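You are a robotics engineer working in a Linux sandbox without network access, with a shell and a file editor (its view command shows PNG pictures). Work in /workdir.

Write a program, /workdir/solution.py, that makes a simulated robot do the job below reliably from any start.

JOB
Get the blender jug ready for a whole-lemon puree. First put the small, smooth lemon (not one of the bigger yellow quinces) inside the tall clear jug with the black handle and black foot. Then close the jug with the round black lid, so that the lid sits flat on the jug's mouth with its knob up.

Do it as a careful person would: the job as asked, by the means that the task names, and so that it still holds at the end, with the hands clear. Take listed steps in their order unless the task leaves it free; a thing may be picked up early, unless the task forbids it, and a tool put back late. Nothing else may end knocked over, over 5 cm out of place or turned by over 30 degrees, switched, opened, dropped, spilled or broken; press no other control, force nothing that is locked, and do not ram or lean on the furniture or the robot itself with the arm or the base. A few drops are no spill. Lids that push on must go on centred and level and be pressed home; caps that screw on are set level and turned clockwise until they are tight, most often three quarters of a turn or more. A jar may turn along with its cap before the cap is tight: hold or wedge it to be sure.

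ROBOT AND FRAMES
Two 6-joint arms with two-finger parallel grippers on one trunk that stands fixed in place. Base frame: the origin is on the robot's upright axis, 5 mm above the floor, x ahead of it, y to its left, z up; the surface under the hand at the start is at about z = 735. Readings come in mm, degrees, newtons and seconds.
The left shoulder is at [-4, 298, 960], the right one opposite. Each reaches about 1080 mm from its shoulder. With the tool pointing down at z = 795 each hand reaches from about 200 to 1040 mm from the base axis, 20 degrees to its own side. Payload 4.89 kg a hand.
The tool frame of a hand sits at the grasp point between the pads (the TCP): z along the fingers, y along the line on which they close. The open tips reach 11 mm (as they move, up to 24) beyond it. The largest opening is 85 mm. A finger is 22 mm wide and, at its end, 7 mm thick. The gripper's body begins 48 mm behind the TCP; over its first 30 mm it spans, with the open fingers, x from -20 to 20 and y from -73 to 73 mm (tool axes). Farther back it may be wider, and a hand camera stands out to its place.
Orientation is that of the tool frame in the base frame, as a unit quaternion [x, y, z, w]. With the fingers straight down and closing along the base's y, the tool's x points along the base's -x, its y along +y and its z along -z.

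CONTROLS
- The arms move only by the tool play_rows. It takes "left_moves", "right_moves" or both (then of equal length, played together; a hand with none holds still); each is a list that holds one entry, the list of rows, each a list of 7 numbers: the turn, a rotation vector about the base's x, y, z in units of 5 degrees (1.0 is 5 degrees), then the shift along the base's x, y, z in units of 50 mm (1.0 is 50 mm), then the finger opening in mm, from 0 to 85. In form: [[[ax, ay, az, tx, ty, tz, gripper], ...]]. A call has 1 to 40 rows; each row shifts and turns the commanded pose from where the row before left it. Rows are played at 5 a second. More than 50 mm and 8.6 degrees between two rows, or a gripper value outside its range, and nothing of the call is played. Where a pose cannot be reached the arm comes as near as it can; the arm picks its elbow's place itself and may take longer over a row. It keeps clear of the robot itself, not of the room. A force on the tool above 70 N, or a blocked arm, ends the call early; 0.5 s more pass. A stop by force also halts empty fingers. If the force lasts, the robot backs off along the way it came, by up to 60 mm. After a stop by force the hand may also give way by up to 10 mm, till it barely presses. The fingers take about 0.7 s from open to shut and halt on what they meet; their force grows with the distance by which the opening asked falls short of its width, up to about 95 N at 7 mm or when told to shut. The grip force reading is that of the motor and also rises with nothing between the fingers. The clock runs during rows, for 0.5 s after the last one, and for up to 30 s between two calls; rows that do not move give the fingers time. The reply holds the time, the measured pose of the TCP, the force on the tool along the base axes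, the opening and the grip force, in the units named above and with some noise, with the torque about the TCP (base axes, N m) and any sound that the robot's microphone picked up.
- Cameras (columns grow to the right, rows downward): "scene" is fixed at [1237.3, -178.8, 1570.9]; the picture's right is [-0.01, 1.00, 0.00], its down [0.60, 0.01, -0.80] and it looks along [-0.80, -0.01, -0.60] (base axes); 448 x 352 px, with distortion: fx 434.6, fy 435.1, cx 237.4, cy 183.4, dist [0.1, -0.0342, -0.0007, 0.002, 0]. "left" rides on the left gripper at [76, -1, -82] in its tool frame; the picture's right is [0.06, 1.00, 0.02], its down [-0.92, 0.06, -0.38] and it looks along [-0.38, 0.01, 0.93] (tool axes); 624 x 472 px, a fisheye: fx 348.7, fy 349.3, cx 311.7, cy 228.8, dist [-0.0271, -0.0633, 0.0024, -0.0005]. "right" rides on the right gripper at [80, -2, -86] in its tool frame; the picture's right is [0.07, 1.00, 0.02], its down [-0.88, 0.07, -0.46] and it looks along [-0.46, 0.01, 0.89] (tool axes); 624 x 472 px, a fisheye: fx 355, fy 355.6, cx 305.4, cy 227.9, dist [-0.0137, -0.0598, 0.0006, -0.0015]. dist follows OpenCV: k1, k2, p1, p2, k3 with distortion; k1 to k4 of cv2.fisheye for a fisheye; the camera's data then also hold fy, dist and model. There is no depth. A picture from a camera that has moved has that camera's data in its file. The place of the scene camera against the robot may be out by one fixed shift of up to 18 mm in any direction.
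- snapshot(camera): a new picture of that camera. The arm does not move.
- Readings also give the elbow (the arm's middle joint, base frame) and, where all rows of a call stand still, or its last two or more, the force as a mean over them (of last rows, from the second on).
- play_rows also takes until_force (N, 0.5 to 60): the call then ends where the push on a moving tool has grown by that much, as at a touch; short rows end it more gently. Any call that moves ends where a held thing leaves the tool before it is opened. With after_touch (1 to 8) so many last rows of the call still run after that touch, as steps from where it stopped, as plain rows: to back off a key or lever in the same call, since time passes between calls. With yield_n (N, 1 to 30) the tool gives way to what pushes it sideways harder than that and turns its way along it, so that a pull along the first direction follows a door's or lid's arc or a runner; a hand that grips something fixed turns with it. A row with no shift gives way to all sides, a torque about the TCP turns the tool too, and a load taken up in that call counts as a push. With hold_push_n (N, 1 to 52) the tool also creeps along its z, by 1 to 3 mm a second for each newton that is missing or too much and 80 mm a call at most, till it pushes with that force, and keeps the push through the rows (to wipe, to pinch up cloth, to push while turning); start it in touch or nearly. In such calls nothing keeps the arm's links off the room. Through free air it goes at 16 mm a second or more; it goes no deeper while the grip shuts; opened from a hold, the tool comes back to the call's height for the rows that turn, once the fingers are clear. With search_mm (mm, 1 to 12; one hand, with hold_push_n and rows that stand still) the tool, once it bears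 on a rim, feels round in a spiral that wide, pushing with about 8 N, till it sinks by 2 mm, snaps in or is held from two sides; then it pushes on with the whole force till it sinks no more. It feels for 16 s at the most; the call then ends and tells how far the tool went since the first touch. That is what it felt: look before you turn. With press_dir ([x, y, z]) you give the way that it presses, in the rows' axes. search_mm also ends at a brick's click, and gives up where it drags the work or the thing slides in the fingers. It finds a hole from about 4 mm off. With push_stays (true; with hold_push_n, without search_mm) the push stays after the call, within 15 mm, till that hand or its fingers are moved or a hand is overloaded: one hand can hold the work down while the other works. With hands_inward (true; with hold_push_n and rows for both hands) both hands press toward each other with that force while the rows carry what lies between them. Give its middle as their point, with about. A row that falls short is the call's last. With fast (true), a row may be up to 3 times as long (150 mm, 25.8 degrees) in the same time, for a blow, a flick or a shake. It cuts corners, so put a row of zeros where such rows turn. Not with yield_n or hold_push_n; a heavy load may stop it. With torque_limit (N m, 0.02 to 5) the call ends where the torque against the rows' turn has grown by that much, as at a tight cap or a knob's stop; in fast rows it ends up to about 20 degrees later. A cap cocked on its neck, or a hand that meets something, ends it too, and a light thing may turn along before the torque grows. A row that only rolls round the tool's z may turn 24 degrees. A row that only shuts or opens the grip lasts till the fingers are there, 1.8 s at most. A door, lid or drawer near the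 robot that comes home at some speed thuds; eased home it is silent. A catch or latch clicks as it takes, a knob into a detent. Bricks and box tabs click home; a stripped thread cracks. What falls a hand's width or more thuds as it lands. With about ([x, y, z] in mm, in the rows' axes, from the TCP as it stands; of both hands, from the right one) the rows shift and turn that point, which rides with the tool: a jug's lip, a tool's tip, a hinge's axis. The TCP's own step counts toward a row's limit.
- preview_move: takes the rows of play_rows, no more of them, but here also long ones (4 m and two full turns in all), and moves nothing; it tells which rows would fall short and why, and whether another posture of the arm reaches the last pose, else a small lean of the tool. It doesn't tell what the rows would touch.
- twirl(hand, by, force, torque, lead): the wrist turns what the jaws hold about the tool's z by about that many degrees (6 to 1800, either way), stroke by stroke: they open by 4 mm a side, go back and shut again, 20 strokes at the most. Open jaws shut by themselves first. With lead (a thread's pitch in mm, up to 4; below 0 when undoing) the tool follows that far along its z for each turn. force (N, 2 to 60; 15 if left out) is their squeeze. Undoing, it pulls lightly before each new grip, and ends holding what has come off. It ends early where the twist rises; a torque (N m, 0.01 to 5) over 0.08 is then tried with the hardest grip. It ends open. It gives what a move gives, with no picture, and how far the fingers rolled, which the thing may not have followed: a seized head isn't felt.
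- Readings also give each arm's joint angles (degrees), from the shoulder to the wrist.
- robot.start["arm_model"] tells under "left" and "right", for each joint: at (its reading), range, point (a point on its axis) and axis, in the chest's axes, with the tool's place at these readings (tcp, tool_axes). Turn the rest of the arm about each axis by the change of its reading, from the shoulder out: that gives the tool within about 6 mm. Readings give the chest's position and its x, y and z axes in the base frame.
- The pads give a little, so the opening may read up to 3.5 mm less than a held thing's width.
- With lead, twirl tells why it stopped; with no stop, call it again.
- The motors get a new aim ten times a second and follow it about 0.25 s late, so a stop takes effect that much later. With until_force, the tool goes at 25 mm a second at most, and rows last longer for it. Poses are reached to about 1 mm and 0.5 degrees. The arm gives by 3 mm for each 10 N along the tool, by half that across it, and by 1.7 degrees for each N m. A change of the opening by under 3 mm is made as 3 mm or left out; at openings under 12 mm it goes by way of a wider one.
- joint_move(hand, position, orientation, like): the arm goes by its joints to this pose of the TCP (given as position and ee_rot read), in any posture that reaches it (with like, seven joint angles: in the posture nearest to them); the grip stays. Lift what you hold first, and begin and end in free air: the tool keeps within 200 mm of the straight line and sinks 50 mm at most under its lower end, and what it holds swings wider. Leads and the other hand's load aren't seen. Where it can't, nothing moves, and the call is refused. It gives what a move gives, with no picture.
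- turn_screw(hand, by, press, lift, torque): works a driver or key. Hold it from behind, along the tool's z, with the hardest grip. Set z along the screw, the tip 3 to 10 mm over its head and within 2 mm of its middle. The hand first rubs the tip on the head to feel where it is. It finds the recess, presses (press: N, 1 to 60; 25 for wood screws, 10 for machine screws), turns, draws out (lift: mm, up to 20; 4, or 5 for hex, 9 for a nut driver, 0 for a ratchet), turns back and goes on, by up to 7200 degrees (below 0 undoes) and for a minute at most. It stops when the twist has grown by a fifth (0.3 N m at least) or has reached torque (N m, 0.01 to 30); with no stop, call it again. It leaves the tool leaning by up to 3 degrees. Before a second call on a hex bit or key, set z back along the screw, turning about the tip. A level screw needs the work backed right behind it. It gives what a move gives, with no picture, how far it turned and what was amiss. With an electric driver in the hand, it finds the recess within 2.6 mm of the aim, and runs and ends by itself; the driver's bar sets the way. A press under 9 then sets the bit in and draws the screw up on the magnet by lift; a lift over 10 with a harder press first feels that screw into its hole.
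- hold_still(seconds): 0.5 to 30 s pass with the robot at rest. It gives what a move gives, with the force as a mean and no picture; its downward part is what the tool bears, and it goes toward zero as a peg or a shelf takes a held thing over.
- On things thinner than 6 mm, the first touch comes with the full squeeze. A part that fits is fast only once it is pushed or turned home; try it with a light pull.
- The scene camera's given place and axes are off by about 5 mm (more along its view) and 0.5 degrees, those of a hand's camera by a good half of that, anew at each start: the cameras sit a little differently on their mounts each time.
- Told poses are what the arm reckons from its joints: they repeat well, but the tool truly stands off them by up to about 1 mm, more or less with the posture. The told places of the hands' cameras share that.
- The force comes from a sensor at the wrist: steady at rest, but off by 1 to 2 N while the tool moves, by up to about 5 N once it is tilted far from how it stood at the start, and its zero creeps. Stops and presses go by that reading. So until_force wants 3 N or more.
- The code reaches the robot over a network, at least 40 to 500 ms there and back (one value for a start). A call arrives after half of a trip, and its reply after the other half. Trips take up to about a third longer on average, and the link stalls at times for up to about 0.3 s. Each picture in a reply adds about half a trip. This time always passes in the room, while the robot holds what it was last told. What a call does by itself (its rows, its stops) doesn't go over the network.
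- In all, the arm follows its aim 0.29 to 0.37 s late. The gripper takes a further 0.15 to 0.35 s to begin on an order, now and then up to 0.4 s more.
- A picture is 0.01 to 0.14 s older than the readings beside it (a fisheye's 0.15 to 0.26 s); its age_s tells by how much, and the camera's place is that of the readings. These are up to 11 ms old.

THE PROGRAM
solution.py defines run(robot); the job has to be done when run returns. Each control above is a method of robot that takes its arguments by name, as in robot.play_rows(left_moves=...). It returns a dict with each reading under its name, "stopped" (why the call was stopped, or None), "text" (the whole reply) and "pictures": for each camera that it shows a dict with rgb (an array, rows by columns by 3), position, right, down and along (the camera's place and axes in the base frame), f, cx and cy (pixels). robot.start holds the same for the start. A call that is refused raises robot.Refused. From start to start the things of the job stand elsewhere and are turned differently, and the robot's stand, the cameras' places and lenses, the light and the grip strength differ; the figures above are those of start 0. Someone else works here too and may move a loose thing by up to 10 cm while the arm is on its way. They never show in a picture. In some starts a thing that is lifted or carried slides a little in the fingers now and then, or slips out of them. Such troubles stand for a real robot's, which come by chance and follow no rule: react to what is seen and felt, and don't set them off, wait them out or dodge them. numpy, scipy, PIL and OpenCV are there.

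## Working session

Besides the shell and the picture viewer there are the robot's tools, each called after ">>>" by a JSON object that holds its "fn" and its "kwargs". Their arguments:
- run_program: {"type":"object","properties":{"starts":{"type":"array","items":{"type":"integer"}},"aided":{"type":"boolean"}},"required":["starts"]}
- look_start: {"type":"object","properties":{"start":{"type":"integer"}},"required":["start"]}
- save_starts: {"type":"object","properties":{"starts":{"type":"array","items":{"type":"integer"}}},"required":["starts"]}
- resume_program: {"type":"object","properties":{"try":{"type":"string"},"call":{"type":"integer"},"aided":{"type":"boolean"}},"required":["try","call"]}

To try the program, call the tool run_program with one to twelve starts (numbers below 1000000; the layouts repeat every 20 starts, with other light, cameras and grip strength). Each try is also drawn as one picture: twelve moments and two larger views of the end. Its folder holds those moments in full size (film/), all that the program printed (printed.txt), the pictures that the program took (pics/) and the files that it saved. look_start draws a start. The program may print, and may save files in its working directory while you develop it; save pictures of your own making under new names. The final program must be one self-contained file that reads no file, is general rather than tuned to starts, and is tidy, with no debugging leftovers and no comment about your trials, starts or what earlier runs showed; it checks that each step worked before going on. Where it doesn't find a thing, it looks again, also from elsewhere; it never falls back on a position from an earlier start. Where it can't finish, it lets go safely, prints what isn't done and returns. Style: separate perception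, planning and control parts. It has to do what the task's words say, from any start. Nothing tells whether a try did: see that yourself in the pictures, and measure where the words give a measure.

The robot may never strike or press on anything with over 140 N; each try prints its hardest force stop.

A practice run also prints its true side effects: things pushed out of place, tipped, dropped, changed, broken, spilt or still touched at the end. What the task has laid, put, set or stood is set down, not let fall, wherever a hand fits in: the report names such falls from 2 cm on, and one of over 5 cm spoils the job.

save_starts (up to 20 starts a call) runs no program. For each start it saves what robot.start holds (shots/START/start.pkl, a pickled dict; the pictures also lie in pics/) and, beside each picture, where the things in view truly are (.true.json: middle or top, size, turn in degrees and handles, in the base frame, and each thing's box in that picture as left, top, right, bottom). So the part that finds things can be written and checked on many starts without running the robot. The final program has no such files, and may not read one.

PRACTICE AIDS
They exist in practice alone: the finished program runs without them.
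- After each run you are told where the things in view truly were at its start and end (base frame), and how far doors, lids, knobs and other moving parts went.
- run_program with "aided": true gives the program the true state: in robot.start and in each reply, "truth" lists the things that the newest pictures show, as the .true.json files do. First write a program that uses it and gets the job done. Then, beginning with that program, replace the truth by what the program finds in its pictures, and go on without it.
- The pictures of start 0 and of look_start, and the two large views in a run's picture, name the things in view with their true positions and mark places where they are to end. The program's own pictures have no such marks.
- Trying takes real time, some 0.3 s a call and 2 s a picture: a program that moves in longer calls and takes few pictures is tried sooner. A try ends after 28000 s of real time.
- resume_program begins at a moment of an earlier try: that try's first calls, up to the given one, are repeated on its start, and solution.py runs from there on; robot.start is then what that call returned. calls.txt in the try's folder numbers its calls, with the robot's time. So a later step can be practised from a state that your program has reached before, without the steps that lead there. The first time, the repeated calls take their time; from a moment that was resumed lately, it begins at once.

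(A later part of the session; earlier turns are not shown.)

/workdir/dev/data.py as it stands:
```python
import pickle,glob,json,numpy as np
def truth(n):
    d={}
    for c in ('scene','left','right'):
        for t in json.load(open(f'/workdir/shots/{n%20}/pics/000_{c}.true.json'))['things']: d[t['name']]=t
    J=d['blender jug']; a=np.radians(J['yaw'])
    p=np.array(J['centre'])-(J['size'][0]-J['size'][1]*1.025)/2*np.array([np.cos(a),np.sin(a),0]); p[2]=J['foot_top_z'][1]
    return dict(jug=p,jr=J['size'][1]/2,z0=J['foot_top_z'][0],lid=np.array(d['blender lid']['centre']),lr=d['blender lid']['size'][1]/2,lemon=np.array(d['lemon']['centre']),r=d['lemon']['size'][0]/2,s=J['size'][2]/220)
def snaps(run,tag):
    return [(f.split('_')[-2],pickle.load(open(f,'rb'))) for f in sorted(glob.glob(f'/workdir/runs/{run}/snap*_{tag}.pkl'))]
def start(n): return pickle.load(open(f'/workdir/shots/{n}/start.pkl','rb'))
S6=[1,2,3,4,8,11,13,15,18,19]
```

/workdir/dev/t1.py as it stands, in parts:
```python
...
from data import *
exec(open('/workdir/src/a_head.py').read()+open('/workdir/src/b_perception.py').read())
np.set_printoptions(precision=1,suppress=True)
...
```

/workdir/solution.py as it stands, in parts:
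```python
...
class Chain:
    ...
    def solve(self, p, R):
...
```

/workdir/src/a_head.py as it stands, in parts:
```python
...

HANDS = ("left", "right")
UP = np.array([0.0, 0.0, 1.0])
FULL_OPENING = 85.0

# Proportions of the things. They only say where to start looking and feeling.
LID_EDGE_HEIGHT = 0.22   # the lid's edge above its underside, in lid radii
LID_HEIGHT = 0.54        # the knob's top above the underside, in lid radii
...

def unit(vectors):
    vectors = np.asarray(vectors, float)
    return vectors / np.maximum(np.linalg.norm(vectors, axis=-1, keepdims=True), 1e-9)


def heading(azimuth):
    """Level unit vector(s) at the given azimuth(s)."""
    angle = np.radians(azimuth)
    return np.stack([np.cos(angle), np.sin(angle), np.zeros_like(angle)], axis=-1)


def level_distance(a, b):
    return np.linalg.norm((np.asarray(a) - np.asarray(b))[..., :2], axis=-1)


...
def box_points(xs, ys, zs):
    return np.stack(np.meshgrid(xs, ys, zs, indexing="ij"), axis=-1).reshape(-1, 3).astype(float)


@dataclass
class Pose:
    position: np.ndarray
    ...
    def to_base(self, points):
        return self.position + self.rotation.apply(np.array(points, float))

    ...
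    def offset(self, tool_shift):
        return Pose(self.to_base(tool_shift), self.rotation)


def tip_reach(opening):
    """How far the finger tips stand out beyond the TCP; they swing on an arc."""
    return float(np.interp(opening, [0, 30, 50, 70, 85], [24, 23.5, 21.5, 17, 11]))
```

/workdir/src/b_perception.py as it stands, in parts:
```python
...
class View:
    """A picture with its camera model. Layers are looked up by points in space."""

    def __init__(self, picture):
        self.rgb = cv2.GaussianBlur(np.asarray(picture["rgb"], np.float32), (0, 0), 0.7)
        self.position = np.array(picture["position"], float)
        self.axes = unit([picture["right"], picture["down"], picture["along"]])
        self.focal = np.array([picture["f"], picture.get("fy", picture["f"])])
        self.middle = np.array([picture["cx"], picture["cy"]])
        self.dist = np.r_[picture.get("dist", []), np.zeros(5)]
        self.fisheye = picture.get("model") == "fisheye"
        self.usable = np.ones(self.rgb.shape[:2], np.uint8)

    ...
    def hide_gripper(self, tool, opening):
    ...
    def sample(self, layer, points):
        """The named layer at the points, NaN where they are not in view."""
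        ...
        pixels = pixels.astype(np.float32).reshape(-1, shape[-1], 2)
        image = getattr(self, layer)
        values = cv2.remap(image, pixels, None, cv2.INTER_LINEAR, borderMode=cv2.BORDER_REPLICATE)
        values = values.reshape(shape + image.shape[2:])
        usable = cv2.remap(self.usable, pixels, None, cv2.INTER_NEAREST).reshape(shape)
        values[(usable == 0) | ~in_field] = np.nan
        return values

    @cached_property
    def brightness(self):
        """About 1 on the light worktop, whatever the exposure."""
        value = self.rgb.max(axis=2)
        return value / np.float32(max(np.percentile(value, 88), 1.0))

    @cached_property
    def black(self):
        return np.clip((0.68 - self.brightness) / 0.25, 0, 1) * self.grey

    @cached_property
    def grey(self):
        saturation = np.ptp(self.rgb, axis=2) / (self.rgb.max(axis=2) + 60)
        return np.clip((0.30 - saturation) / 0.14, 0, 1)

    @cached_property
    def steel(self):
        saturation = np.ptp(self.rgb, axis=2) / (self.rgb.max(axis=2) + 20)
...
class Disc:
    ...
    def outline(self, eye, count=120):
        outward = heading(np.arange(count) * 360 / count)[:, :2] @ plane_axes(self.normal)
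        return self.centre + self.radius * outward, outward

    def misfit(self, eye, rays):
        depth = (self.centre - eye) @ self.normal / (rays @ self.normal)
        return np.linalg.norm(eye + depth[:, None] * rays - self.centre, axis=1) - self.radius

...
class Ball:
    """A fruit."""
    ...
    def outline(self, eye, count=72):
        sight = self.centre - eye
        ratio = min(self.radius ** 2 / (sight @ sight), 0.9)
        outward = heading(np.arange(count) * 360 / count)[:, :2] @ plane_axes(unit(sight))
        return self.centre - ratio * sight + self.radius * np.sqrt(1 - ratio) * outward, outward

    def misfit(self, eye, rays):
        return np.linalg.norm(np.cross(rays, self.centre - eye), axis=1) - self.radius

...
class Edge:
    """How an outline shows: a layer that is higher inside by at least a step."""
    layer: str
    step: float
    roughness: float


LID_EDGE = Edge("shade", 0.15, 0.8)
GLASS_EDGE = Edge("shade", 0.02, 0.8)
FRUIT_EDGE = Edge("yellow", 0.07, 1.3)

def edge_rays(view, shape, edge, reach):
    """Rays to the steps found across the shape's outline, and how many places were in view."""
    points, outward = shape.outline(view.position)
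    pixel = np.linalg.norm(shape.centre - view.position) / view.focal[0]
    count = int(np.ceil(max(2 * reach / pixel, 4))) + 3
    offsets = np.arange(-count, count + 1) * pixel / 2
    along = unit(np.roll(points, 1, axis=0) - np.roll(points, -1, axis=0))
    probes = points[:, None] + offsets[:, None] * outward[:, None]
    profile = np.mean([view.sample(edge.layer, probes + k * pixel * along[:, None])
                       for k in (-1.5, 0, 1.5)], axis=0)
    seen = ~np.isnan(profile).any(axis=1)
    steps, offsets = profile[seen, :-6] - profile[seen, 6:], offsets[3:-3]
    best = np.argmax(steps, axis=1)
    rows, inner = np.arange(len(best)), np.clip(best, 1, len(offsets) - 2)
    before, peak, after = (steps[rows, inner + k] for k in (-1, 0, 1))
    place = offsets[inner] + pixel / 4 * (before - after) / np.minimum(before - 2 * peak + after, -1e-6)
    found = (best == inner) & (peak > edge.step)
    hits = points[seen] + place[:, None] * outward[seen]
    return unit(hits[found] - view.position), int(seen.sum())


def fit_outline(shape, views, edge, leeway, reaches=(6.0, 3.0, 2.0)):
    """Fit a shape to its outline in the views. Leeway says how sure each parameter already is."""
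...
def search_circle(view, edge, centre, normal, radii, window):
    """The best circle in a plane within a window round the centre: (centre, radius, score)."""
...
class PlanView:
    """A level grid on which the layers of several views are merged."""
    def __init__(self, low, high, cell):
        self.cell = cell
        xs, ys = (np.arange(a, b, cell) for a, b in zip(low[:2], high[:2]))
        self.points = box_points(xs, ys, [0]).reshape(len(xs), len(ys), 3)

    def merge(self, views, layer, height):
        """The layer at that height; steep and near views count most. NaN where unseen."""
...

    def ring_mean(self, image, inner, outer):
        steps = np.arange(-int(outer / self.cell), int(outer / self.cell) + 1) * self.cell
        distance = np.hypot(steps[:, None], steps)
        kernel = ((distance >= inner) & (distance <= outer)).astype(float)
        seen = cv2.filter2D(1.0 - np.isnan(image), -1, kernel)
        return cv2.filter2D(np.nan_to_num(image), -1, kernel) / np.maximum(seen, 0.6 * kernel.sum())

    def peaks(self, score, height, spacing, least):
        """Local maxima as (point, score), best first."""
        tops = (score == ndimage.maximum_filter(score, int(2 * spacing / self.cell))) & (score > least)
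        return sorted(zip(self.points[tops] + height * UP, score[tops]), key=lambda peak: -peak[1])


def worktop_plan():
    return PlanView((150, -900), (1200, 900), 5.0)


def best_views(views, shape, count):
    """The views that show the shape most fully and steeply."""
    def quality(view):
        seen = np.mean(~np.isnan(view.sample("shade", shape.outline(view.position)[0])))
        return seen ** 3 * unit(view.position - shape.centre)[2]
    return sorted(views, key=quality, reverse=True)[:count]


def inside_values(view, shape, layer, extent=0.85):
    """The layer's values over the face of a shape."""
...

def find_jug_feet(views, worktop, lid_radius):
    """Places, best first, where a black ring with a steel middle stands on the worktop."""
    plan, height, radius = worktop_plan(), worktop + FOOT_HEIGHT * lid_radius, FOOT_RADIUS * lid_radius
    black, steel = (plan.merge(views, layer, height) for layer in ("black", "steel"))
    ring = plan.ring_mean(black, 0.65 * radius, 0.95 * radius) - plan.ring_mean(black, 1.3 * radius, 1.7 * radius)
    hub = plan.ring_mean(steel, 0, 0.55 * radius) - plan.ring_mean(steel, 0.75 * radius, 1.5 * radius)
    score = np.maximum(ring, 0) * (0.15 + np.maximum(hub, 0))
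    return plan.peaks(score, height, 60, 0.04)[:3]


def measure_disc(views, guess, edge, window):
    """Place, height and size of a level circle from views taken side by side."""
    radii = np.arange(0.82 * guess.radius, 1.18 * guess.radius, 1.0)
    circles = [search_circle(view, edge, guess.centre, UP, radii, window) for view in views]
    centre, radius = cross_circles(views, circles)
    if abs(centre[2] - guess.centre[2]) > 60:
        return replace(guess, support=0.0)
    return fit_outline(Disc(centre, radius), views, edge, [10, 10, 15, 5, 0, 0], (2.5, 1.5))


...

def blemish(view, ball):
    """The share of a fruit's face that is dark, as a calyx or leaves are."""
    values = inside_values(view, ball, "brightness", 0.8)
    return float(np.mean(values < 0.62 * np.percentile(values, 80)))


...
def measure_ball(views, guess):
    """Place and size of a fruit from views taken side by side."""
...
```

View /workdir/v/a.jpg

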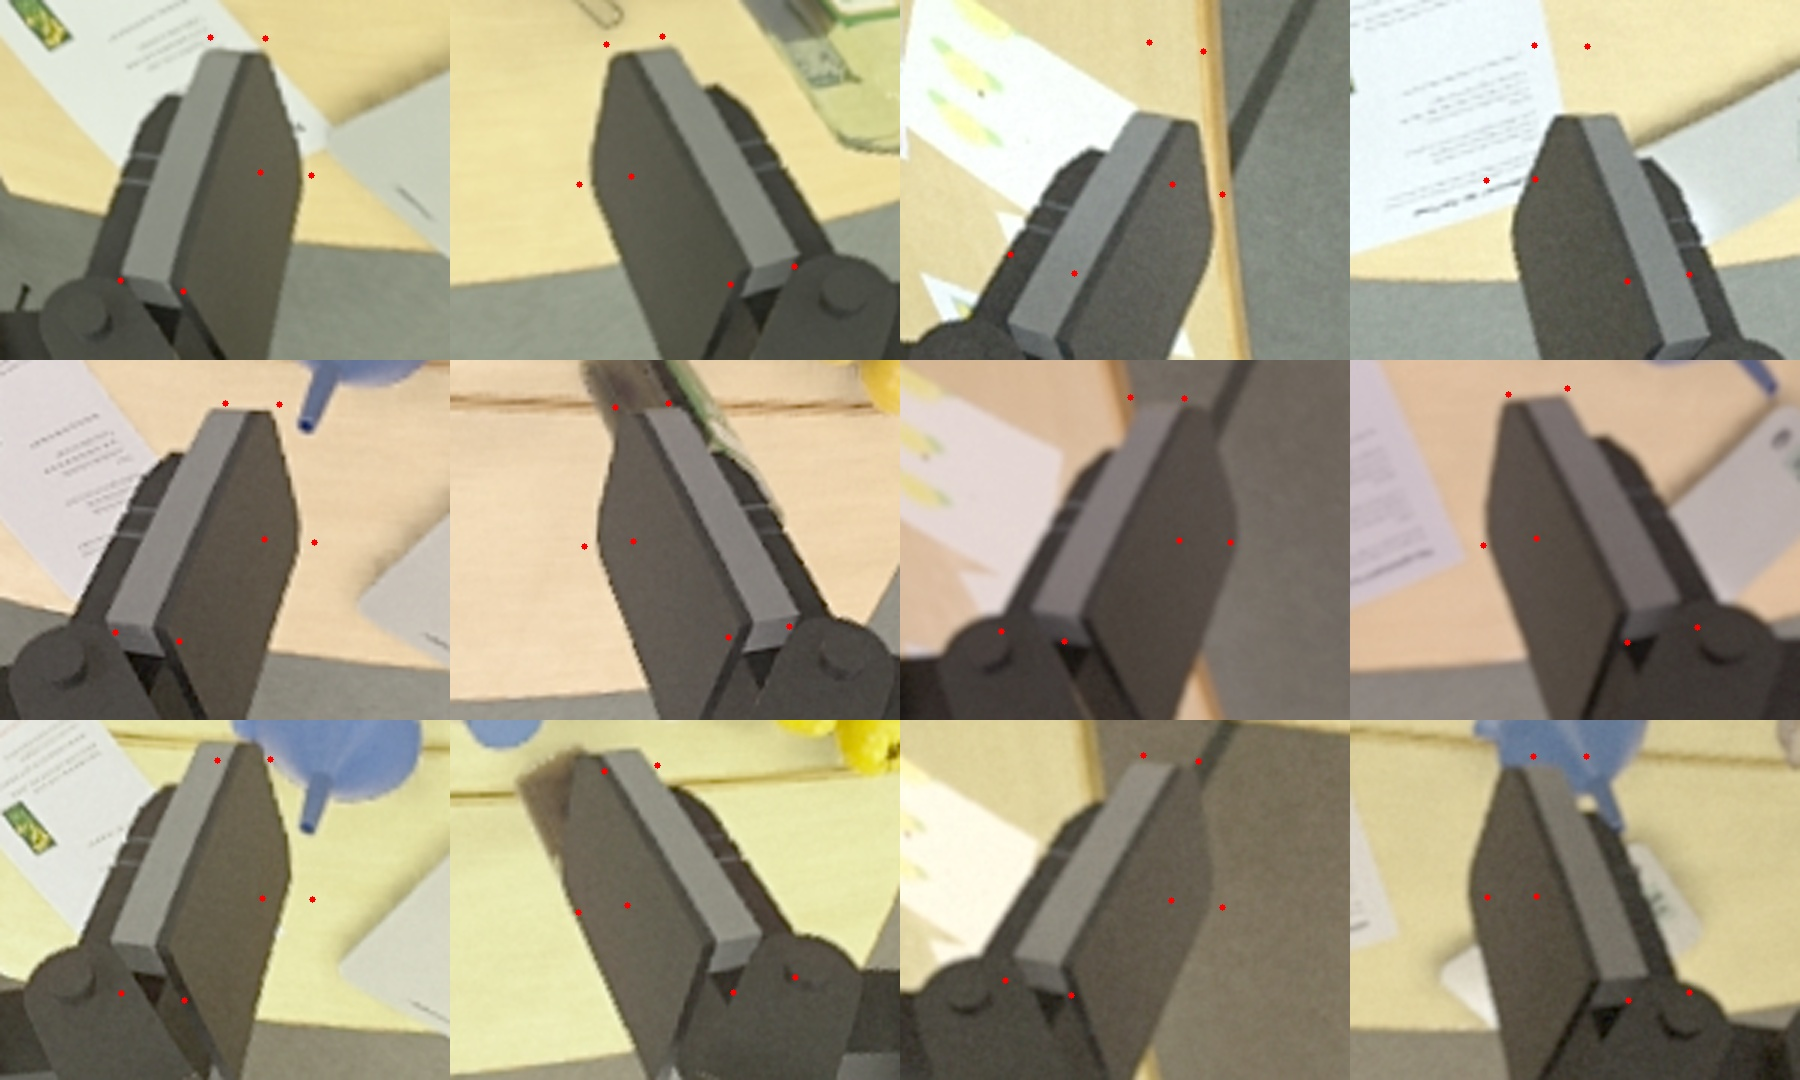

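```bash
cd /workdir; python3 - <<'EOF'
p='src/b_perception.py'; s=open(p).read()
s=s.replace('''    def __init__(self, picture):
        self.rgb = cv2.GaussianBlur(np.asarray(picture["rgb"], np.float32), (0, 0), 0.7)
        self.position = np.array(picture["position"], float)
''','''    def __init__(self, picture):
        self.rgb = cv2.GaussianBlur(np.asarray(picture["rgb"], np.float32), (0, 0), 0.7)
        self.position = np.array(picture["position"], float)
''')
s=s.replace('''@dataclass
class Disc:''','''def mount_error(sightings):
    """How far (tool axes) a hand camera truly sits from its told place, seen from the open finger pads.

    Each sighting is a view, the tool's pose and the opening.
    """
    def contrast(errors):
        best = 0.0
        for view, tool, opening in sightings:
            pad, tip = opening / 2 + PAD_SLACK, tip_reach(opening)
            back = pad + PAD_THICKNESS
            edges = [([11, pad + 1.5, tip], [11, back - 1.5, tip], [0.85, 0, 0.55]),
                     ([9, pad, tip], [-9, pad, tip], [0, -1, 0]),
                     ([-11, pad, tip - 3], [-11, pad, tip - 28], [0, -1, 0]),
                     ([11, back, tip - 2], [11, back, tip - 7], [0, 1, 0])]
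            shades = []
            for gap in (-0.6, 0.6):
                points = np.vstack([(np.linspace(a, b, 6) + gap * np.array(outward)) * [1, side, 1]
                                    for a, b, outward in edges for side in (-1, 1)])
                shades.append(view.sample("shade", tool.to_base(points) - tool.rotation.apply(errors)[:, None]))
            best = np.fmax(best, shades[0] - shades[1])
        return np.tanh(best).mean(axis=1)

    error = np.zeros(3)
    for span, count in ((12.0, 25), (2.0, 17)):
        errors = error + box_points(*[np.linspace(-span, span, count)] * 3)
        scores = contrast(errors)
        error = errors[np.argmax(scores)]
    return error if scores.max() > 0.35 else np.zeros(3)


@dataclass
class Disc:''')
open(p,'w').write(s)
p='src/a_head.py'; s=open(p).read()
s=s.replace('FULL_OPENING = 85.0\n','FULL_OPENING = 85.0\nPAD_THICKNESS = 7.5\nPAD_SLACK = 0.0\n')
open(p,'w').write(s)
EOF
cat > dev/t2.py <<'EOF'
from t1 import *
def toolof(st,h): return Pose(np.array(st[h+'_position']),Rotation.from_quat(st[h+'_ee_rot']))
def calib(s,run):
    st=start(s); E={}
    for h in HANDS:
        S=[(View(st['pictures'][h]),toolof(st,h),st[h+'_opening'])]+[(View(d['pic']),toolof(d['state'],h),d['state'][h+'_opening']) for hh,d in snaps(run,'survey') if hh==h]
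        E[h]=mount_error(S)
    return E
def svc(run,tag,E):
    out=[]
    for h,d in snaps(run,tag):
        v=View(d['pic']); t=toolof(d['state'],h); v.position+=t.rotation.apply(E[h]); v.hide_gripper(t,d['state'][h+'_opening']); v.tool=t; v.truth={t['name']:t for t in d['truth']}; out.append(v)
    return out
if __name__=='__main__':
  A=[]
  for s in S6:
    T=truth(s); run=f'006_start{s}'; t=time.time(); E=calib(s,run); t=time.time()-t
    J=svc(run,'jug',E)
    m=fit_outline(Disc(T['jug'],T['jr']+1.3),J,GLASS_EDGE,[10,10,15,5,0,0],(3,2,1.5))
    hub=fit_outline(Disc(T['jug']-[0,0,195*T['s']],30*T['s']),J,Edge('brightness',0.05,.8),[10,10,15,5,0,0],(5,3,2))
    foot=fit_outline(Disc(T['jug']-[0,0,195*T['s']],52*T['s']),J,Edge('shade',0.1,.8),[10,10,15,5,0,0],(5,3,2))
    b=measure_ball(svc(run,'lem',E)[:2],Ball(T['lemon'],T['r']))
    A.append(np.r_[E['left'],E['right'],m.centre-T['jug'],b.centre-T['lemon']])
    print(s,E['left'],E['right'],'mouth',m.centre-T['jug'],round(m.radius-T['jr'],1),'lemon',b.centre-T['lemon'],'hub',np.array([hub.centre[2]-T['z0'],hub.radius,foot.centre[2]-T['z0'],foot.radius])/T['s'])
    if s in(4,8,2,15):
        l=measure_disc(svc(run,'lid',E)[:2],Disc(T['lid'],T['lr']),LID_EDGE,40); print('     lid',l.centre-T['lid'],l.radius-T['lr'],l.support,(l.centre[2]-T['z0'])/l.radius)
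  print(np.mean(A,0),np.std(A,0),t)
EOF
cd dev; python3 t2.py
```

```text
1 [-1.   1.5  4. ] [0.  2.  1.8] mouth [-1.1  0.7 -2.1] 1.9 lemon [-1.4  0.9 -0.6] hub [28.1 30.9 28.7 55. ]
2 [-2.8  1.   4.2] [2.8 0.5 1.8] mouth [-0.7 -1.1 -1. ] 1.2 lemon [-2.3  2.3  3.2] hub [26.2 31.  29.1 54.9]
     lid [-2.   0.5 -3.2] 1.8103827195376994 1.0 0.2256198051581879
3 [-0.2 -0.2  2. ] [ 3.2 -1.5  8.8] mouth [-2.3  0.4 -0.9] 1.3 lemon [-1.7  1.3  1.5] hub [27.  31.1 32.1 53.5]
4 [-1.2  3.   1. ] [-0.8  1.2  6.2] mouth [-1.4 -1.4 -0.5] 1.3 lemon [-2.5  1.7  4.3] hub [28.5 30.8 28.1 55.3]
     lid [-0.9  0.5  0.4] 1.351417189171272 1.0 0.2732671324500224
8 [-0.5 -2.2  1. ] [-2.8  1.8 11.2] mouth [-0.6  1.  -1.4] 1.2 lemon [-0.8  1.9  2.7] hub [28.3 31.  34.3 52.9]
     lid [-1.2  0.8 -2.1] 1.6138218063716891 1.0 0.24311942157280148
11 [-1.5  0.   3.2] [ 2.2 -0.5 -2.2] mouth [-0.8 -0.7 -1.4] 1.3 lemon [-1.1  0.6 -0.7] hub [27.  31.1 30.7 53.4]
13 [-1.8 -0.2  7. ] [2.8 0.5 7. ] mouth [-0.5 -0.9 -0.9] 1.5 lemon [0.6 1.5 0.3] hub [29.2 30.9 31.7 53.7]
15 [-1.5  2.  -1.8] [ 3.2  2.2 -2.2] mouth [-0.8 -0.8 -1.7] 1.6 lemon [-2.   0.7 -2.3] hub [27.7 30.9 28.3 54.8]
     lid [-1.1 -1.2 -2.2] 1.9512093563490254 1.0 0.23391763757315195
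18 [-1.   0.5 -1. ] [ 6.  -1.2  2.2] mouth [-1.4  0.1 -1.1] 1.6 lemon [-0.9  0.9 -1.9] hub [27.  31.4 31.5 54.3]
19 [2.5 3.  0.8] [-0.8  1.5  4.5] mouth [-2.3 -0.4 -1.4] 1.4 lemon [-2.   1.6 -1.9] hub [25.4 31.  23.1 55.7]
[-0.9  0.8  2.   1.6  0.7  3.9 -1.2 -0.3 -1.3 -1.4  1.4  0.5] [1.3 1.5 2.5 2.5 1.3 4.3 0.6 0.8 0.5 0.9 0.5 2.2] 0.8263328075408936
```

```bash
cd /workdir
python3 - <<'EOF'
import re
p='src/a_head.py'; s=open(p).read()
s=s.replace('PAD_THICKNESS = 7.5\nPAD_SLACK = 0.0\n','')
a=s.index('# Proportions'); b=s.index('def unit')
s=s[:a]+'''# Proportions of the blender, in lid radii. They say where to start looking and feeling.
LID_EDGE_HEIGHT = 0.24   # the lid's edge above its underside
LID_HEIGHT = 0.53        # the knob's top above the underside
LID_PLUG_DEPTH = 0.165   # the part that enters the mouth
KNOB_WIDTH = 0.71
MOUTH_RADIUS = 0.94
JUG_HEIGHT = 2.77
FOOT_RADIUS = 0.69
FOOT_HEIGHT = 0.36
HUB_RADIUS = 0.39        # the steel disc in the jug's floor
LEMON_RADIUS = 0.42


'''+s[b:]
s=s.replace('''def level_distance''','''def azimuth_of(vector):
    return float(np.degrees(np.arctan2(vector[1], vector[0])))


def at_height(point, height):
    return np.array([point[0], point[1], height], float)


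def level_distance''')
s=s.replace('HANDS = ("left", "right")\n','HANDS = ("left", "right")\nSIDE = {"left": 1, "right": -1}\nOTHER = {"left": "right", "right": "left"}\n')
open(p,'w').write(s)

p='src/b_perception.py'; s=open(p).read()
s=s.replace('''            pad, tip = opening / 2 + PAD_SLACK, tip_reach(opening)
            back = pad + PAD_THICKNESS
            edges = [([11, pad + 1.5, tip], [11, back - 1.5, tip], [0.85, 0, 0.55]),
                     ([9, pad, tip], [-9, pad, tip], [0, -1, 0]),
                     ([-11, pad, tip - 3], [-11, pad, tip - 28], [0, -1, 0]),
                     ([11, back, tip - 2], [11, back, tip - 7], [0, 1, 0])]
''','''            face, back, tip = opening / 2, opening / 2 + 7.5, tip_reach(opening) - 0.7
            edges = [([10, face + 1.5, tip], [10, back - 1.5, tip], [0.85, 0, 0.55]),
                     ([8, face, tip], [-10, face, tip], [0, -1, 0]),
                     ([-12, face, tip - 3], [-12, face, tip - 28], [0, -1, 0]),
                     ([10, back, tip - 2], [10, back, tip - 7], [0, 1, 0])]
''')
a=s.index('    @cached_property\n    def black'); b=s.index('    @cached_property\n    def shade')
s=s[:a]+'''    @cached_property
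    def black(self):
        saturation = np.ptp(self.rgb, axis=2) / (self.rgb.max(axis=2) + 60)
        return np.clip((0.68 - self.brightness) / 0.25, 0, 1) * np.clip((0.32 - saturation) / 0.14, 0, 1)

    @cached_property
    def whiteness(self):
        return self.rgb.min(axis=2) * self.brightness / np.maximum(self.rgb.max(axis=2), 1)

'''+s[b:]
s=s.replace('''    """How an outline shows: a layer that is higher inside by at least a step."""
    layer: str
    step: float
    roughness: float
''','''    """How an outline shows: a layer that is higher inside by at least a step.

    A walled outline is hidden wherever the eye looks at the wall below it from outside.
    """
    layer: str
    step: float
    roughness: float
    walled: bool = False
''').replace('Edge("shade", 0.02, 0.8)','Edge("shade", 0.02, 0.8, walled=True)')
s=s.replace('''    seen = ~np.isnan(profile).any(axis=1)
''','''    seen = ~np.isnan(profile).any(axis=1)
    if edge.walled:
        seen &= np.sum((view.position - points) * outward, axis=1) < 0
''')
a=s.index('    def ring_mean'); b=s.index('    def peaks')
s=s[:a]+'''    def ring_mean(self, image, inner, outer, facing=None):
        """The mean over a ring round each cell, or over the sixth of it at an azimuth."""
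        steps = np.arange(-int(outer / self.cell), int(outer / self.cell) + 1) * self.cell
        offsets = box_points(steps, steps, [0]).reshape(len(steps), len(steps), 3)
        distance = np.linalg.norm(offsets, axis=-1)
        kernel = ((distance >= inner) & (distance <= outer)).astype(float)
        if facing is not None:
            kernel *= unit(offsets) @ heading(facing) > 0.86
        seen = cv2.filter2D(1.0 - np.isnan(image), -1, kernel)
        total = cv2.filter2D(np.nan_to_num(image), -1, kernel)
        return np.where(seen > 0.5 * kernel.sum(), total / np.maximum(seen, 1), np.nan)

'''+s[b:]
s=s.replace('''        tops = (score ==''','''        score = np.nan_to_num(score)
        tops = (score ==''')
s=s.replace('''def best_views(''','''def local_plan(centre, half_width):
    return PlanView(centre - half_width, centre + half_width, 4.0)


def best_views(''')
a=s.index('def find_jug_feet'); b=s.index('def measure_disc')
s=s[:a]+'''def find_jug_feet(views, worktop, lid_radius, plan):
    """Places, best first, where a dark ring with a steel middle stands on the worktop."""
    height, foot, hub = worktop + FOOT_HEIGHT * lid_radius, FOOT_RADIUS * lid_radius, HUB_RADIUS * lid_radius
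    bright, white = (plan.merge(views, layer, height) for layer in ("brightness", "whiteness"))
    middle, sectors = plan.ring_mean(white, 0, 0.9 * hub), []
    for facing in np.arange(0.0, 360.0, 60.0):
        darker = (plan.ring_mean(bright, 1.2 * foot, 1.6 * foot, facing)
                  - plan.ring_mean(bright, 1.15 * hub, 0.95 * foot, facing))
        whiter = middle - plan.ring_mean(white, 1.15 * hub, 0.95 * foot, facing)
        sectors.append(np.nan_to_num(np.minimum(darker, whiter)))
    score = np.sort(sectors, axis=0)[:4].mean(axis=0)
    return plan.peaks(score, height, 60, 0.04)[:3]


'''+s[b:]
s=s.replace('''def blemish(view, ball):
    """The share of a fruit's face that is dark, as a calyx or leaves are."""
    values = inside_values(view, ball, "brightness", 0.8)
    return float(np.mean(values < 0.62 * np.percentile(values, 80)))
''','''def fit_tilted_lid(views, guess):
    """The place and tilt of the lid's edge, whose size is known."""
    return fit_outline(guess, views, LID_EDGE, [10, 10, 6, 0.2, 0.15, 0.15], (14.0, 8.0, 4.0, 2.0))


def blemishes(view, ball):
    """The shares of a fruit's face that are dark like a quince's calyx, and that leaves cover."""
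    bright, leafy = inside_values(view, ball, "brightness", 0.8), inside_values(view, ball, "green", 0.8) > 0
    dark = bright < 0.62 * np.percentile(bright, 80)
    return float(np.mean(dark & ~leafy)), float(np.mean(dark & leafy))
''')
s+='''def track_ball(view, ball, window):
    """Where a fruit of known size is now, across the line of sight."""
    sight = unit(view.position - ball.centre)
    centre, radius, _ = search_circle(view, FRUIT_EDGE, ball.centre, sight,
                                      ball.radius * np.arange(0.94, 1.1, 0.03), window)
    found = fit_outline(Ball(centre, radius), [view], FRUIT_EDGE, [3, 3, 3, 3], (4.0, 3.0))
    shift = found.centre - ball.centre
    return Ball(found.centre - (shift @ sight) * sight, ball.radius, found.support)


def leaves_came_along(before, after):
    """Whether leaves kept their place in the picture while the hand moved."""
    first, second = ((view.green > 0.1) & (view.brightness < 0.6) & (view.usable > 0) for view in (before, after))
    return first.sum() > 1000 and np.sum(first & second) > 0.7 * np.sum(first | second)


def clutter_points(views, ball, worktop):
    """Points round a fruit that look like something other than bare wood from every side."""
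    steps = np.arange(-150.0, 151.0, 4.0)
    points = box_points(steps, steps, np.arange(16.0, 120.0, 4.0)) + at_height(ball.centre, worktop)
    points = points.reshape(len(steps), -1, 3)
    votes, free = 0, False
    for view in views:
        yellow, bright = view.sample("yellow", points), view.sample("brightness", points)
        if np.isnan(yellow).all():
            continue
        odd = (np.abs(yellow - np.nanmedian(yellow)) > 0.3) | (bright < 0.5 * np.nanmedian(bright))
        odd |= view.sample("green", points) > 0.03
        sights = points - view.position
        on_fruit = ball.misfit(view.position, unit(sights).reshape(-1, 3)).reshape(odd.shape) < 3
        on_fruit &= ~(view.sample("green", points) > 0.03)
        behind = np.linalg.norm(sights, axis=-1) > np.linalg.norm(ball.centre - view.position)
        votes = votes + (odd & ~on_fruit)
        free = free | (~np.isnan(yellow) & np.where(on_fruit, ~behind, ~odd))
    return points[(votes >= 2) & ~free & (np.linalg.norm(points - ball.centre, axis=-1) > ball.radius)]


'''
open(p,'w').write(s)
EOF
cat > src/c_planning.py <<'EOF'
# ----------------------------------------------------------------------------
# Planning
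# ----------------------------------------------------------------------------

LEMON_IN_TOOL = np.array([0.0, 0.0, 9.0])
APPROACH = 100.0


class Chain:
    """One arm's kinematics, to tell what it reaches with room to spare in every joint."""

    def __init__(self, start, hand):
        model = start["arm_model"][hand]
        origin, frame = np.array(start["chest position"], float), np.array(start["chest axes"], float)
        used = np.linalg.norm(model["axis"], axis=1) > 0.5
        self.rest = np.radians(model["at"])[used]
        self.limits = np.radians(np.array(model["range"])[used] + [7, -7]).T
        self.points = origin + np.array(model["point"])[used] @ frame
        self.axes = unit(np.array(model["axis"])[used] @ frame)
        self.tool = Pose(origin + np.array(model["tcp"]) @ frame,
                         Rotation.from_matrix((np.array(model["tool_axes"]) @ frame).T))
        self.shoulder = self.points[0]

    def forward(self, joints):
        """The tool's pose and the Jacobian, with lengths in units of 300 mm."""
        turn, shift, points, axes = np.eye(3), np.zeros(3), [], []
        steps = Rotation.from_rotvec(self.axes * (joints - self.rest)[:, None]).as_matrix()
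        for point, axis, step in zip(self.points, self.axes, steps):
            points.append(turn @ point + shift)
            axes.append(turn @ axis)
            shift, turn = shift + turn @ (point - step @ point), turn @ step
        tool = Pose(turn @ self.tool.position + shift, Rotation.from_matrix(turn) * self.tool.rotation)
        return tool, np.hstack([np.cross(axes, tool.position - points) / 300, axes]).T

    def reaches(self, *poses):
        joints = self.rest
        for pose in poses:
            for _ in range(40):
                tool, jacobian = self.forward(joints)
                error = np.r_[(pose.position - tool.position) / 300,
                              (pose.rotation * tool.rotation.inv()).as_rotvec()]
                if np.linalg.norm(error) < 2e-3:
                    break
                step = np.linalg.solve(jacobian.T @ jacobian + 1e-3 * np.eye(len(joints)), jacobian.T @ error)
                joints = np.clip(joints + step / max(1, np.abs(step).max() / 0.3), *self.limits)
            else:
                return False
        return True


def tool_rotation(azimuth=180.0, lean=0.0):
    """Fingers down and closing along a level line, the camera toward the azimuth, the wrist leaning that way."""
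    return Rotation.from_euler("ZY", [azimuth - 180, 180 - lean], degrees=True)


def turn_between(start, end, share):
    """A rotation on the way from start to end that never winds the wrist past half a turn."""
    rest = tool_rotation()
    first, last = ((rotation * rest.inv()).as_rotvec() for rotation in (start, end))
    return Rotation.from_rotvec(first + share * (last - first)) * rest


def homeward(chain, point):
    return azimuth_of(chain.shoulder - point)


def poses_over(chain, target, offsets, most_lean=48):
    """Poses at the offsets (tool axes) from a target, as upright as the arm's reach allows, or None."""
    for lean in range(0, most_lean + 1, 4):
        poses = [Pose(target, tool_rotation(homeward(chain, target), lean)).offset(shift) for shift in offsets]
        if chain.reaches(*poses):
            return poses
    return None


def lean_for_column(chain, point, heights, most_lean=24):
    """The least lean with which the arm goes straight down over a point, or None."""
    for lean in range(0, most_lean + 1, 4):
        rotation = tool_rotation(homeward(chain, point), lean)
        if chain.reaches(*(Pose(at_height(point, height), rotation) for height in heights)):
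            return lean
    return None


def hand_parts(opening, closed):
    """Points (tool frame) on the fingers, open and closed, and on the rest of the hand."""
    tip, parts = tip_reach(closed), []
    for side in (-1, 1):
        pads = box_points([-11, 0, 11], side * np.linspace(closed / 2, opening / 2 + 8, 3), tip - np.arange(0, 41, 8))
        links = box_points([-17, 0, 17], side * np.linspace(20, 72, 5), np.arange(-30, -80, -12))
        parts += [pads, links]
    camera = box_points(np.arange(35, 96, 12), [-18, 0, 18], [-68, -85, -102])
    plug = box_points([-40, -55, -70], [-18, 0, 18], [-75, -90, -105])
    wrist = np.vstack([45 * heading(np.arange(0.0, 360.0, 45.0)) - back * UP for back in range(80, 260, 25)])
    return parts + [camera, plug, wrist]


def jug_points(mouth, worktop):
    rim, _ = mouth.outline(mouth.centre, 48)
    return np.vstack([rim - drop * UP for drop in np.arange(0, mouth.centre[2] - worktop, 10)])


def clearest_grasp(chain, poses, parts, obstacles, floor):
    """The reachable grasp whose hand keeps clearest of the obstacles on its way in, or None."""
    tree = cKDTree(obstacles)
    swept = [np.vstack([part - back * UP for back in (0, 20, 45)]) for part in parts]

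    def cost(pose):
        total = 0.0
        for part in swept:
            points = pose.to_base(part)
            gaps = np.minimum(tree.query(points, distance_upper_bound=40)[0], 40)
            total += np.exp(-gaps.min() / 8) + 3 * np.mean(np.exp(-gaps / 8)) + max(floor - points[:, 2].min(), 0)
        camera_side, _, fingers = pose.rotation.as_matrix().T
        twist = 1 - unit(camera_side[:2]) @ heading(homeward(chain, pose.position))[:2]
        return total + 0.1 * twist + 0.5 * (1 + fingers[2])

    for pose in sorted(poses, key=cost):
        unwound = (pose.rotation * tool_rotation().inv()).magnitude() < np.radians(150)
        if unwound and chain.reaches(pose.offset([0, 0, -APPROACH]), pose):
            return pose
    return None


def lemon_opening(lemon):
    return min(FULL_OPENING, 2 * lemon.radius + 13)


def plan_lemon_grasp(chain, lemon, obstacles, worktop):
    poses = [Pose(lemon.centre + abs(lean) / 15 * UP, tool_rotation(azimuth, lean)).offset(-LEMON_IN_TOOL)
             for azimuth in range(0, 360, 6) for lean in (0, 16, 32, -32)]
    parts = hand_parts(lemon_opening(lemon), 2 * lemon.radius - 5)
    return clearest_grasp(chain, poses, parts, obstacles, worktop + 4)


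def knob_opening(lid):
    return min(FULL_OPENING, KNOB_WIDTH * lid.radius + 18)


def knob_top(lid):
    return lid.centre + (LID_HEIGHT - LID_EDGE_HEIGHT) * lid.radius * lid.normal


def levelling(disc):
    """The rotation that makes a disc level."""
    return Rotation.from_rotvec(unit(np.cross(disc.normal, UP)) * np.radians(disc.tilt))


def plan_lid_grasp(chain, lid, least_lean, obstacles, worktop):
    """The hand leans on the knob at least as much as it must over the jug."""
    poses = [Pose(knob_top(lid), levelling(lid).inv() * tool_rotation(azimuth, lean))
             for azimuth in range(0, 360, 10) for lean in range(least_lean, 25, 8)]
    parts = hand_parts(knob_opening(lid), KNOB_WIDTH * lid.radius)
    return clearest_grasp(chain, poses, parts, obstacles, worktop)


def seated_lid(mouth, lid):
    """Where the lid's edge is when the lid sits on the mouth."""
    return Disc(mouth.centre + (LID_EDGE_HEIGHT - LID_PLUG_DEPTH) * lid.radius * UP, lid.radius)


def entry_depth(mouth, opening, lean):
    """How far below the rim the TCP may go before the finger links or the camera near the glass."""
    room = mouth.radius - 4.5 - opening / 2
    links = np.interp(room, [12, 22, 31, 37, 42], [0, 12, 21, 27, 40])
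    camera = 68 * np.cos(np.radians(lean)) - 95 * np.sin(np.radians(lean)) - 14
    return float(min(links, camera))


def handover_rotations(giver):
    """Two hands that face each other with their closing lines crossed: (giver's, taker's)."""
    side = SIDE[giver]
    return (tool_rotation(-90 * side, -70),
            Rotation.from_euler("x", 70 * side, degrees=True) * tool_rotation())


EOF
cat > dev/t1.py <<'EOF'
import sys,time,glob; sys.path.insert(0,'/workdir/dev')
from data import *
exec(''.join(open(f).read() for f in sorted(glob.glob('/workdir/src/[a-e]_*.py'))))
np.set_printoptions(precision=1,suppress=True)
EOF
cat > dev/t3.py <<'EOF'
from t2 import *
ims=[]
for s in S6:
    T=truth(s); run=f'006_start{s}'; E=calib(s,run); S=svc(run,'survey',E); R=T['lr']+1.7
    feet=find_jug_feet(S,T['z0'],R,worktop_plan())
    V=svc(run,'lem',E)[:2]; b=measure_ball(V,Ball(T['lemon'],T['r'])); t=time.time()
    P=clutter_points(V+best_views(S,b,3),b,T['z0']); ch=Chain(start(s),'right')
    g=plan_lemon_grasp(ch,b,P,T['z0']); x,_,z=g.rotation.as_matrix().T
    H=svc(run,'held',E)
    print(s,'feet',[(int(level_distance(p,T['jug'])),round(float(v),2)) for p,v in feet],'from az',round(azimuth_of(-z)),'cam',round(azimuth_of(x)),'lean',round(np.degrees(np.arccos(-z[2]))),'t',round(time.time()-t,1),'blem',np.array(blemishes(V[0],b))*100,'r',round(b.radius/R,3),'along',leaves_came_along(H[0],H[1]),'held',[round(track_ball(v,Ball(v.tool.to_base([0,0,8]),b.radius),15).support,2) for v in H])
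    im=np.zeros((76,76)); q=np.round((P[:,:2]-b.centre[:2]+150)/4).astype(int); np.maximum.at(im,(q[:,0],q[:,1]),P[:,2]-T['z0'])
    im=cv2.resize(cv2.applyColorMap((im*2).astype(np.uint8),cv2.COLORMAP_TURBO),None,fx=4,fy=4,interpolation=0); cv2.circle(im,(152,152),int(b.radius),(255,255,255),1)
    for part in hand_parts(lemon_opening(b),2*b.radius-5)[:5]:
        for p in g.to_base(part)-b.centre: cv2.circle(im,(int(p[1]+152),int(p[0]+152)),1,(255,255,255),-1)
    ims.append(im)
cv2.imwrite('/workdir/v/a.jpg',np.vstack([np.hstack(ims[:5]),np.hstack(ims[5:])]))
EOF
cd dev; python3 t3.py
```

```text
1 feet [(617, 0.14), (12, 0.14), (1129, 0.1)] from az 126 cam 126 lean 32 t 0.6 blem [0.  2.7] r 0.421 along False held [0.82, 0.79, 0.72]
2 feet [(4, 0.24), (925, 0.11), (741, 0.08)] from az 126 cam 126 lean 32 t 0.6 blem [0.  1.3] r 0.421 along True held [0.85, 0.79, 0.83]
3 feet [(3, 0.26), (668, 0.08), (748, 0.07)] from az 114 cam -66 lean 32 t 0.6 blem [0.1 2.5] r 0.412 along False held [0.89, 0.7, 0.94]
4 feet [(1, 0.24), (785, 0.1), (885, 0.06)] from az 132 cam 132 lean 32 t 0.7 blem [0.3 1.6] r 0.42 along False held [0.67, 0.64, 0.81]
8 feet [(1, 0.32), (694, 0.1), (518, 0.08)] from az 138 cam 138 lean 32 t 0.6 blem [0.8 0.9] r 0.413 along False held [0.85, 0.68, 0.8]
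11 feet [(4, 0.25), (741, 0.05), (611, 0.04)] from az 126 cam 126 lean 32 t 0.7 blem [1.3 0. ] r 0.41 along False held [0.97, 0.95, 0.89]
13 feet [(2, 0.31), (955, 0.07), (367, 0.06)] from az 138 cam 138 lean 32 t 0.6 blem [0.1 0.7] r 0.429 along False held [0.88, 0.63, 0.35]
15 feet [(0, 0.24), (662, 0.08), (756, 0.07)] from az 120 cam 120 lean 32 t 0.6 blem [0.9 1. ] r 0.41 along False held [0.67, 0.64, 0.64]
18 feet [(2, 0.17), (784, 0.1), (617, 0.07)] from az 132 cam 132 lean 32 t 0.6 blem [1.4 0.1] r 0.411 along False held [0.73, 0.75, 0.78]
19 feet [(0, 0.24), (701, 0.07), (960, 0.07)] from az 138 cam 138 lean 32 t 0.6 blem [1.4 0. ] r 0.409 along False held [0.95, 0.7, 0.82]
```

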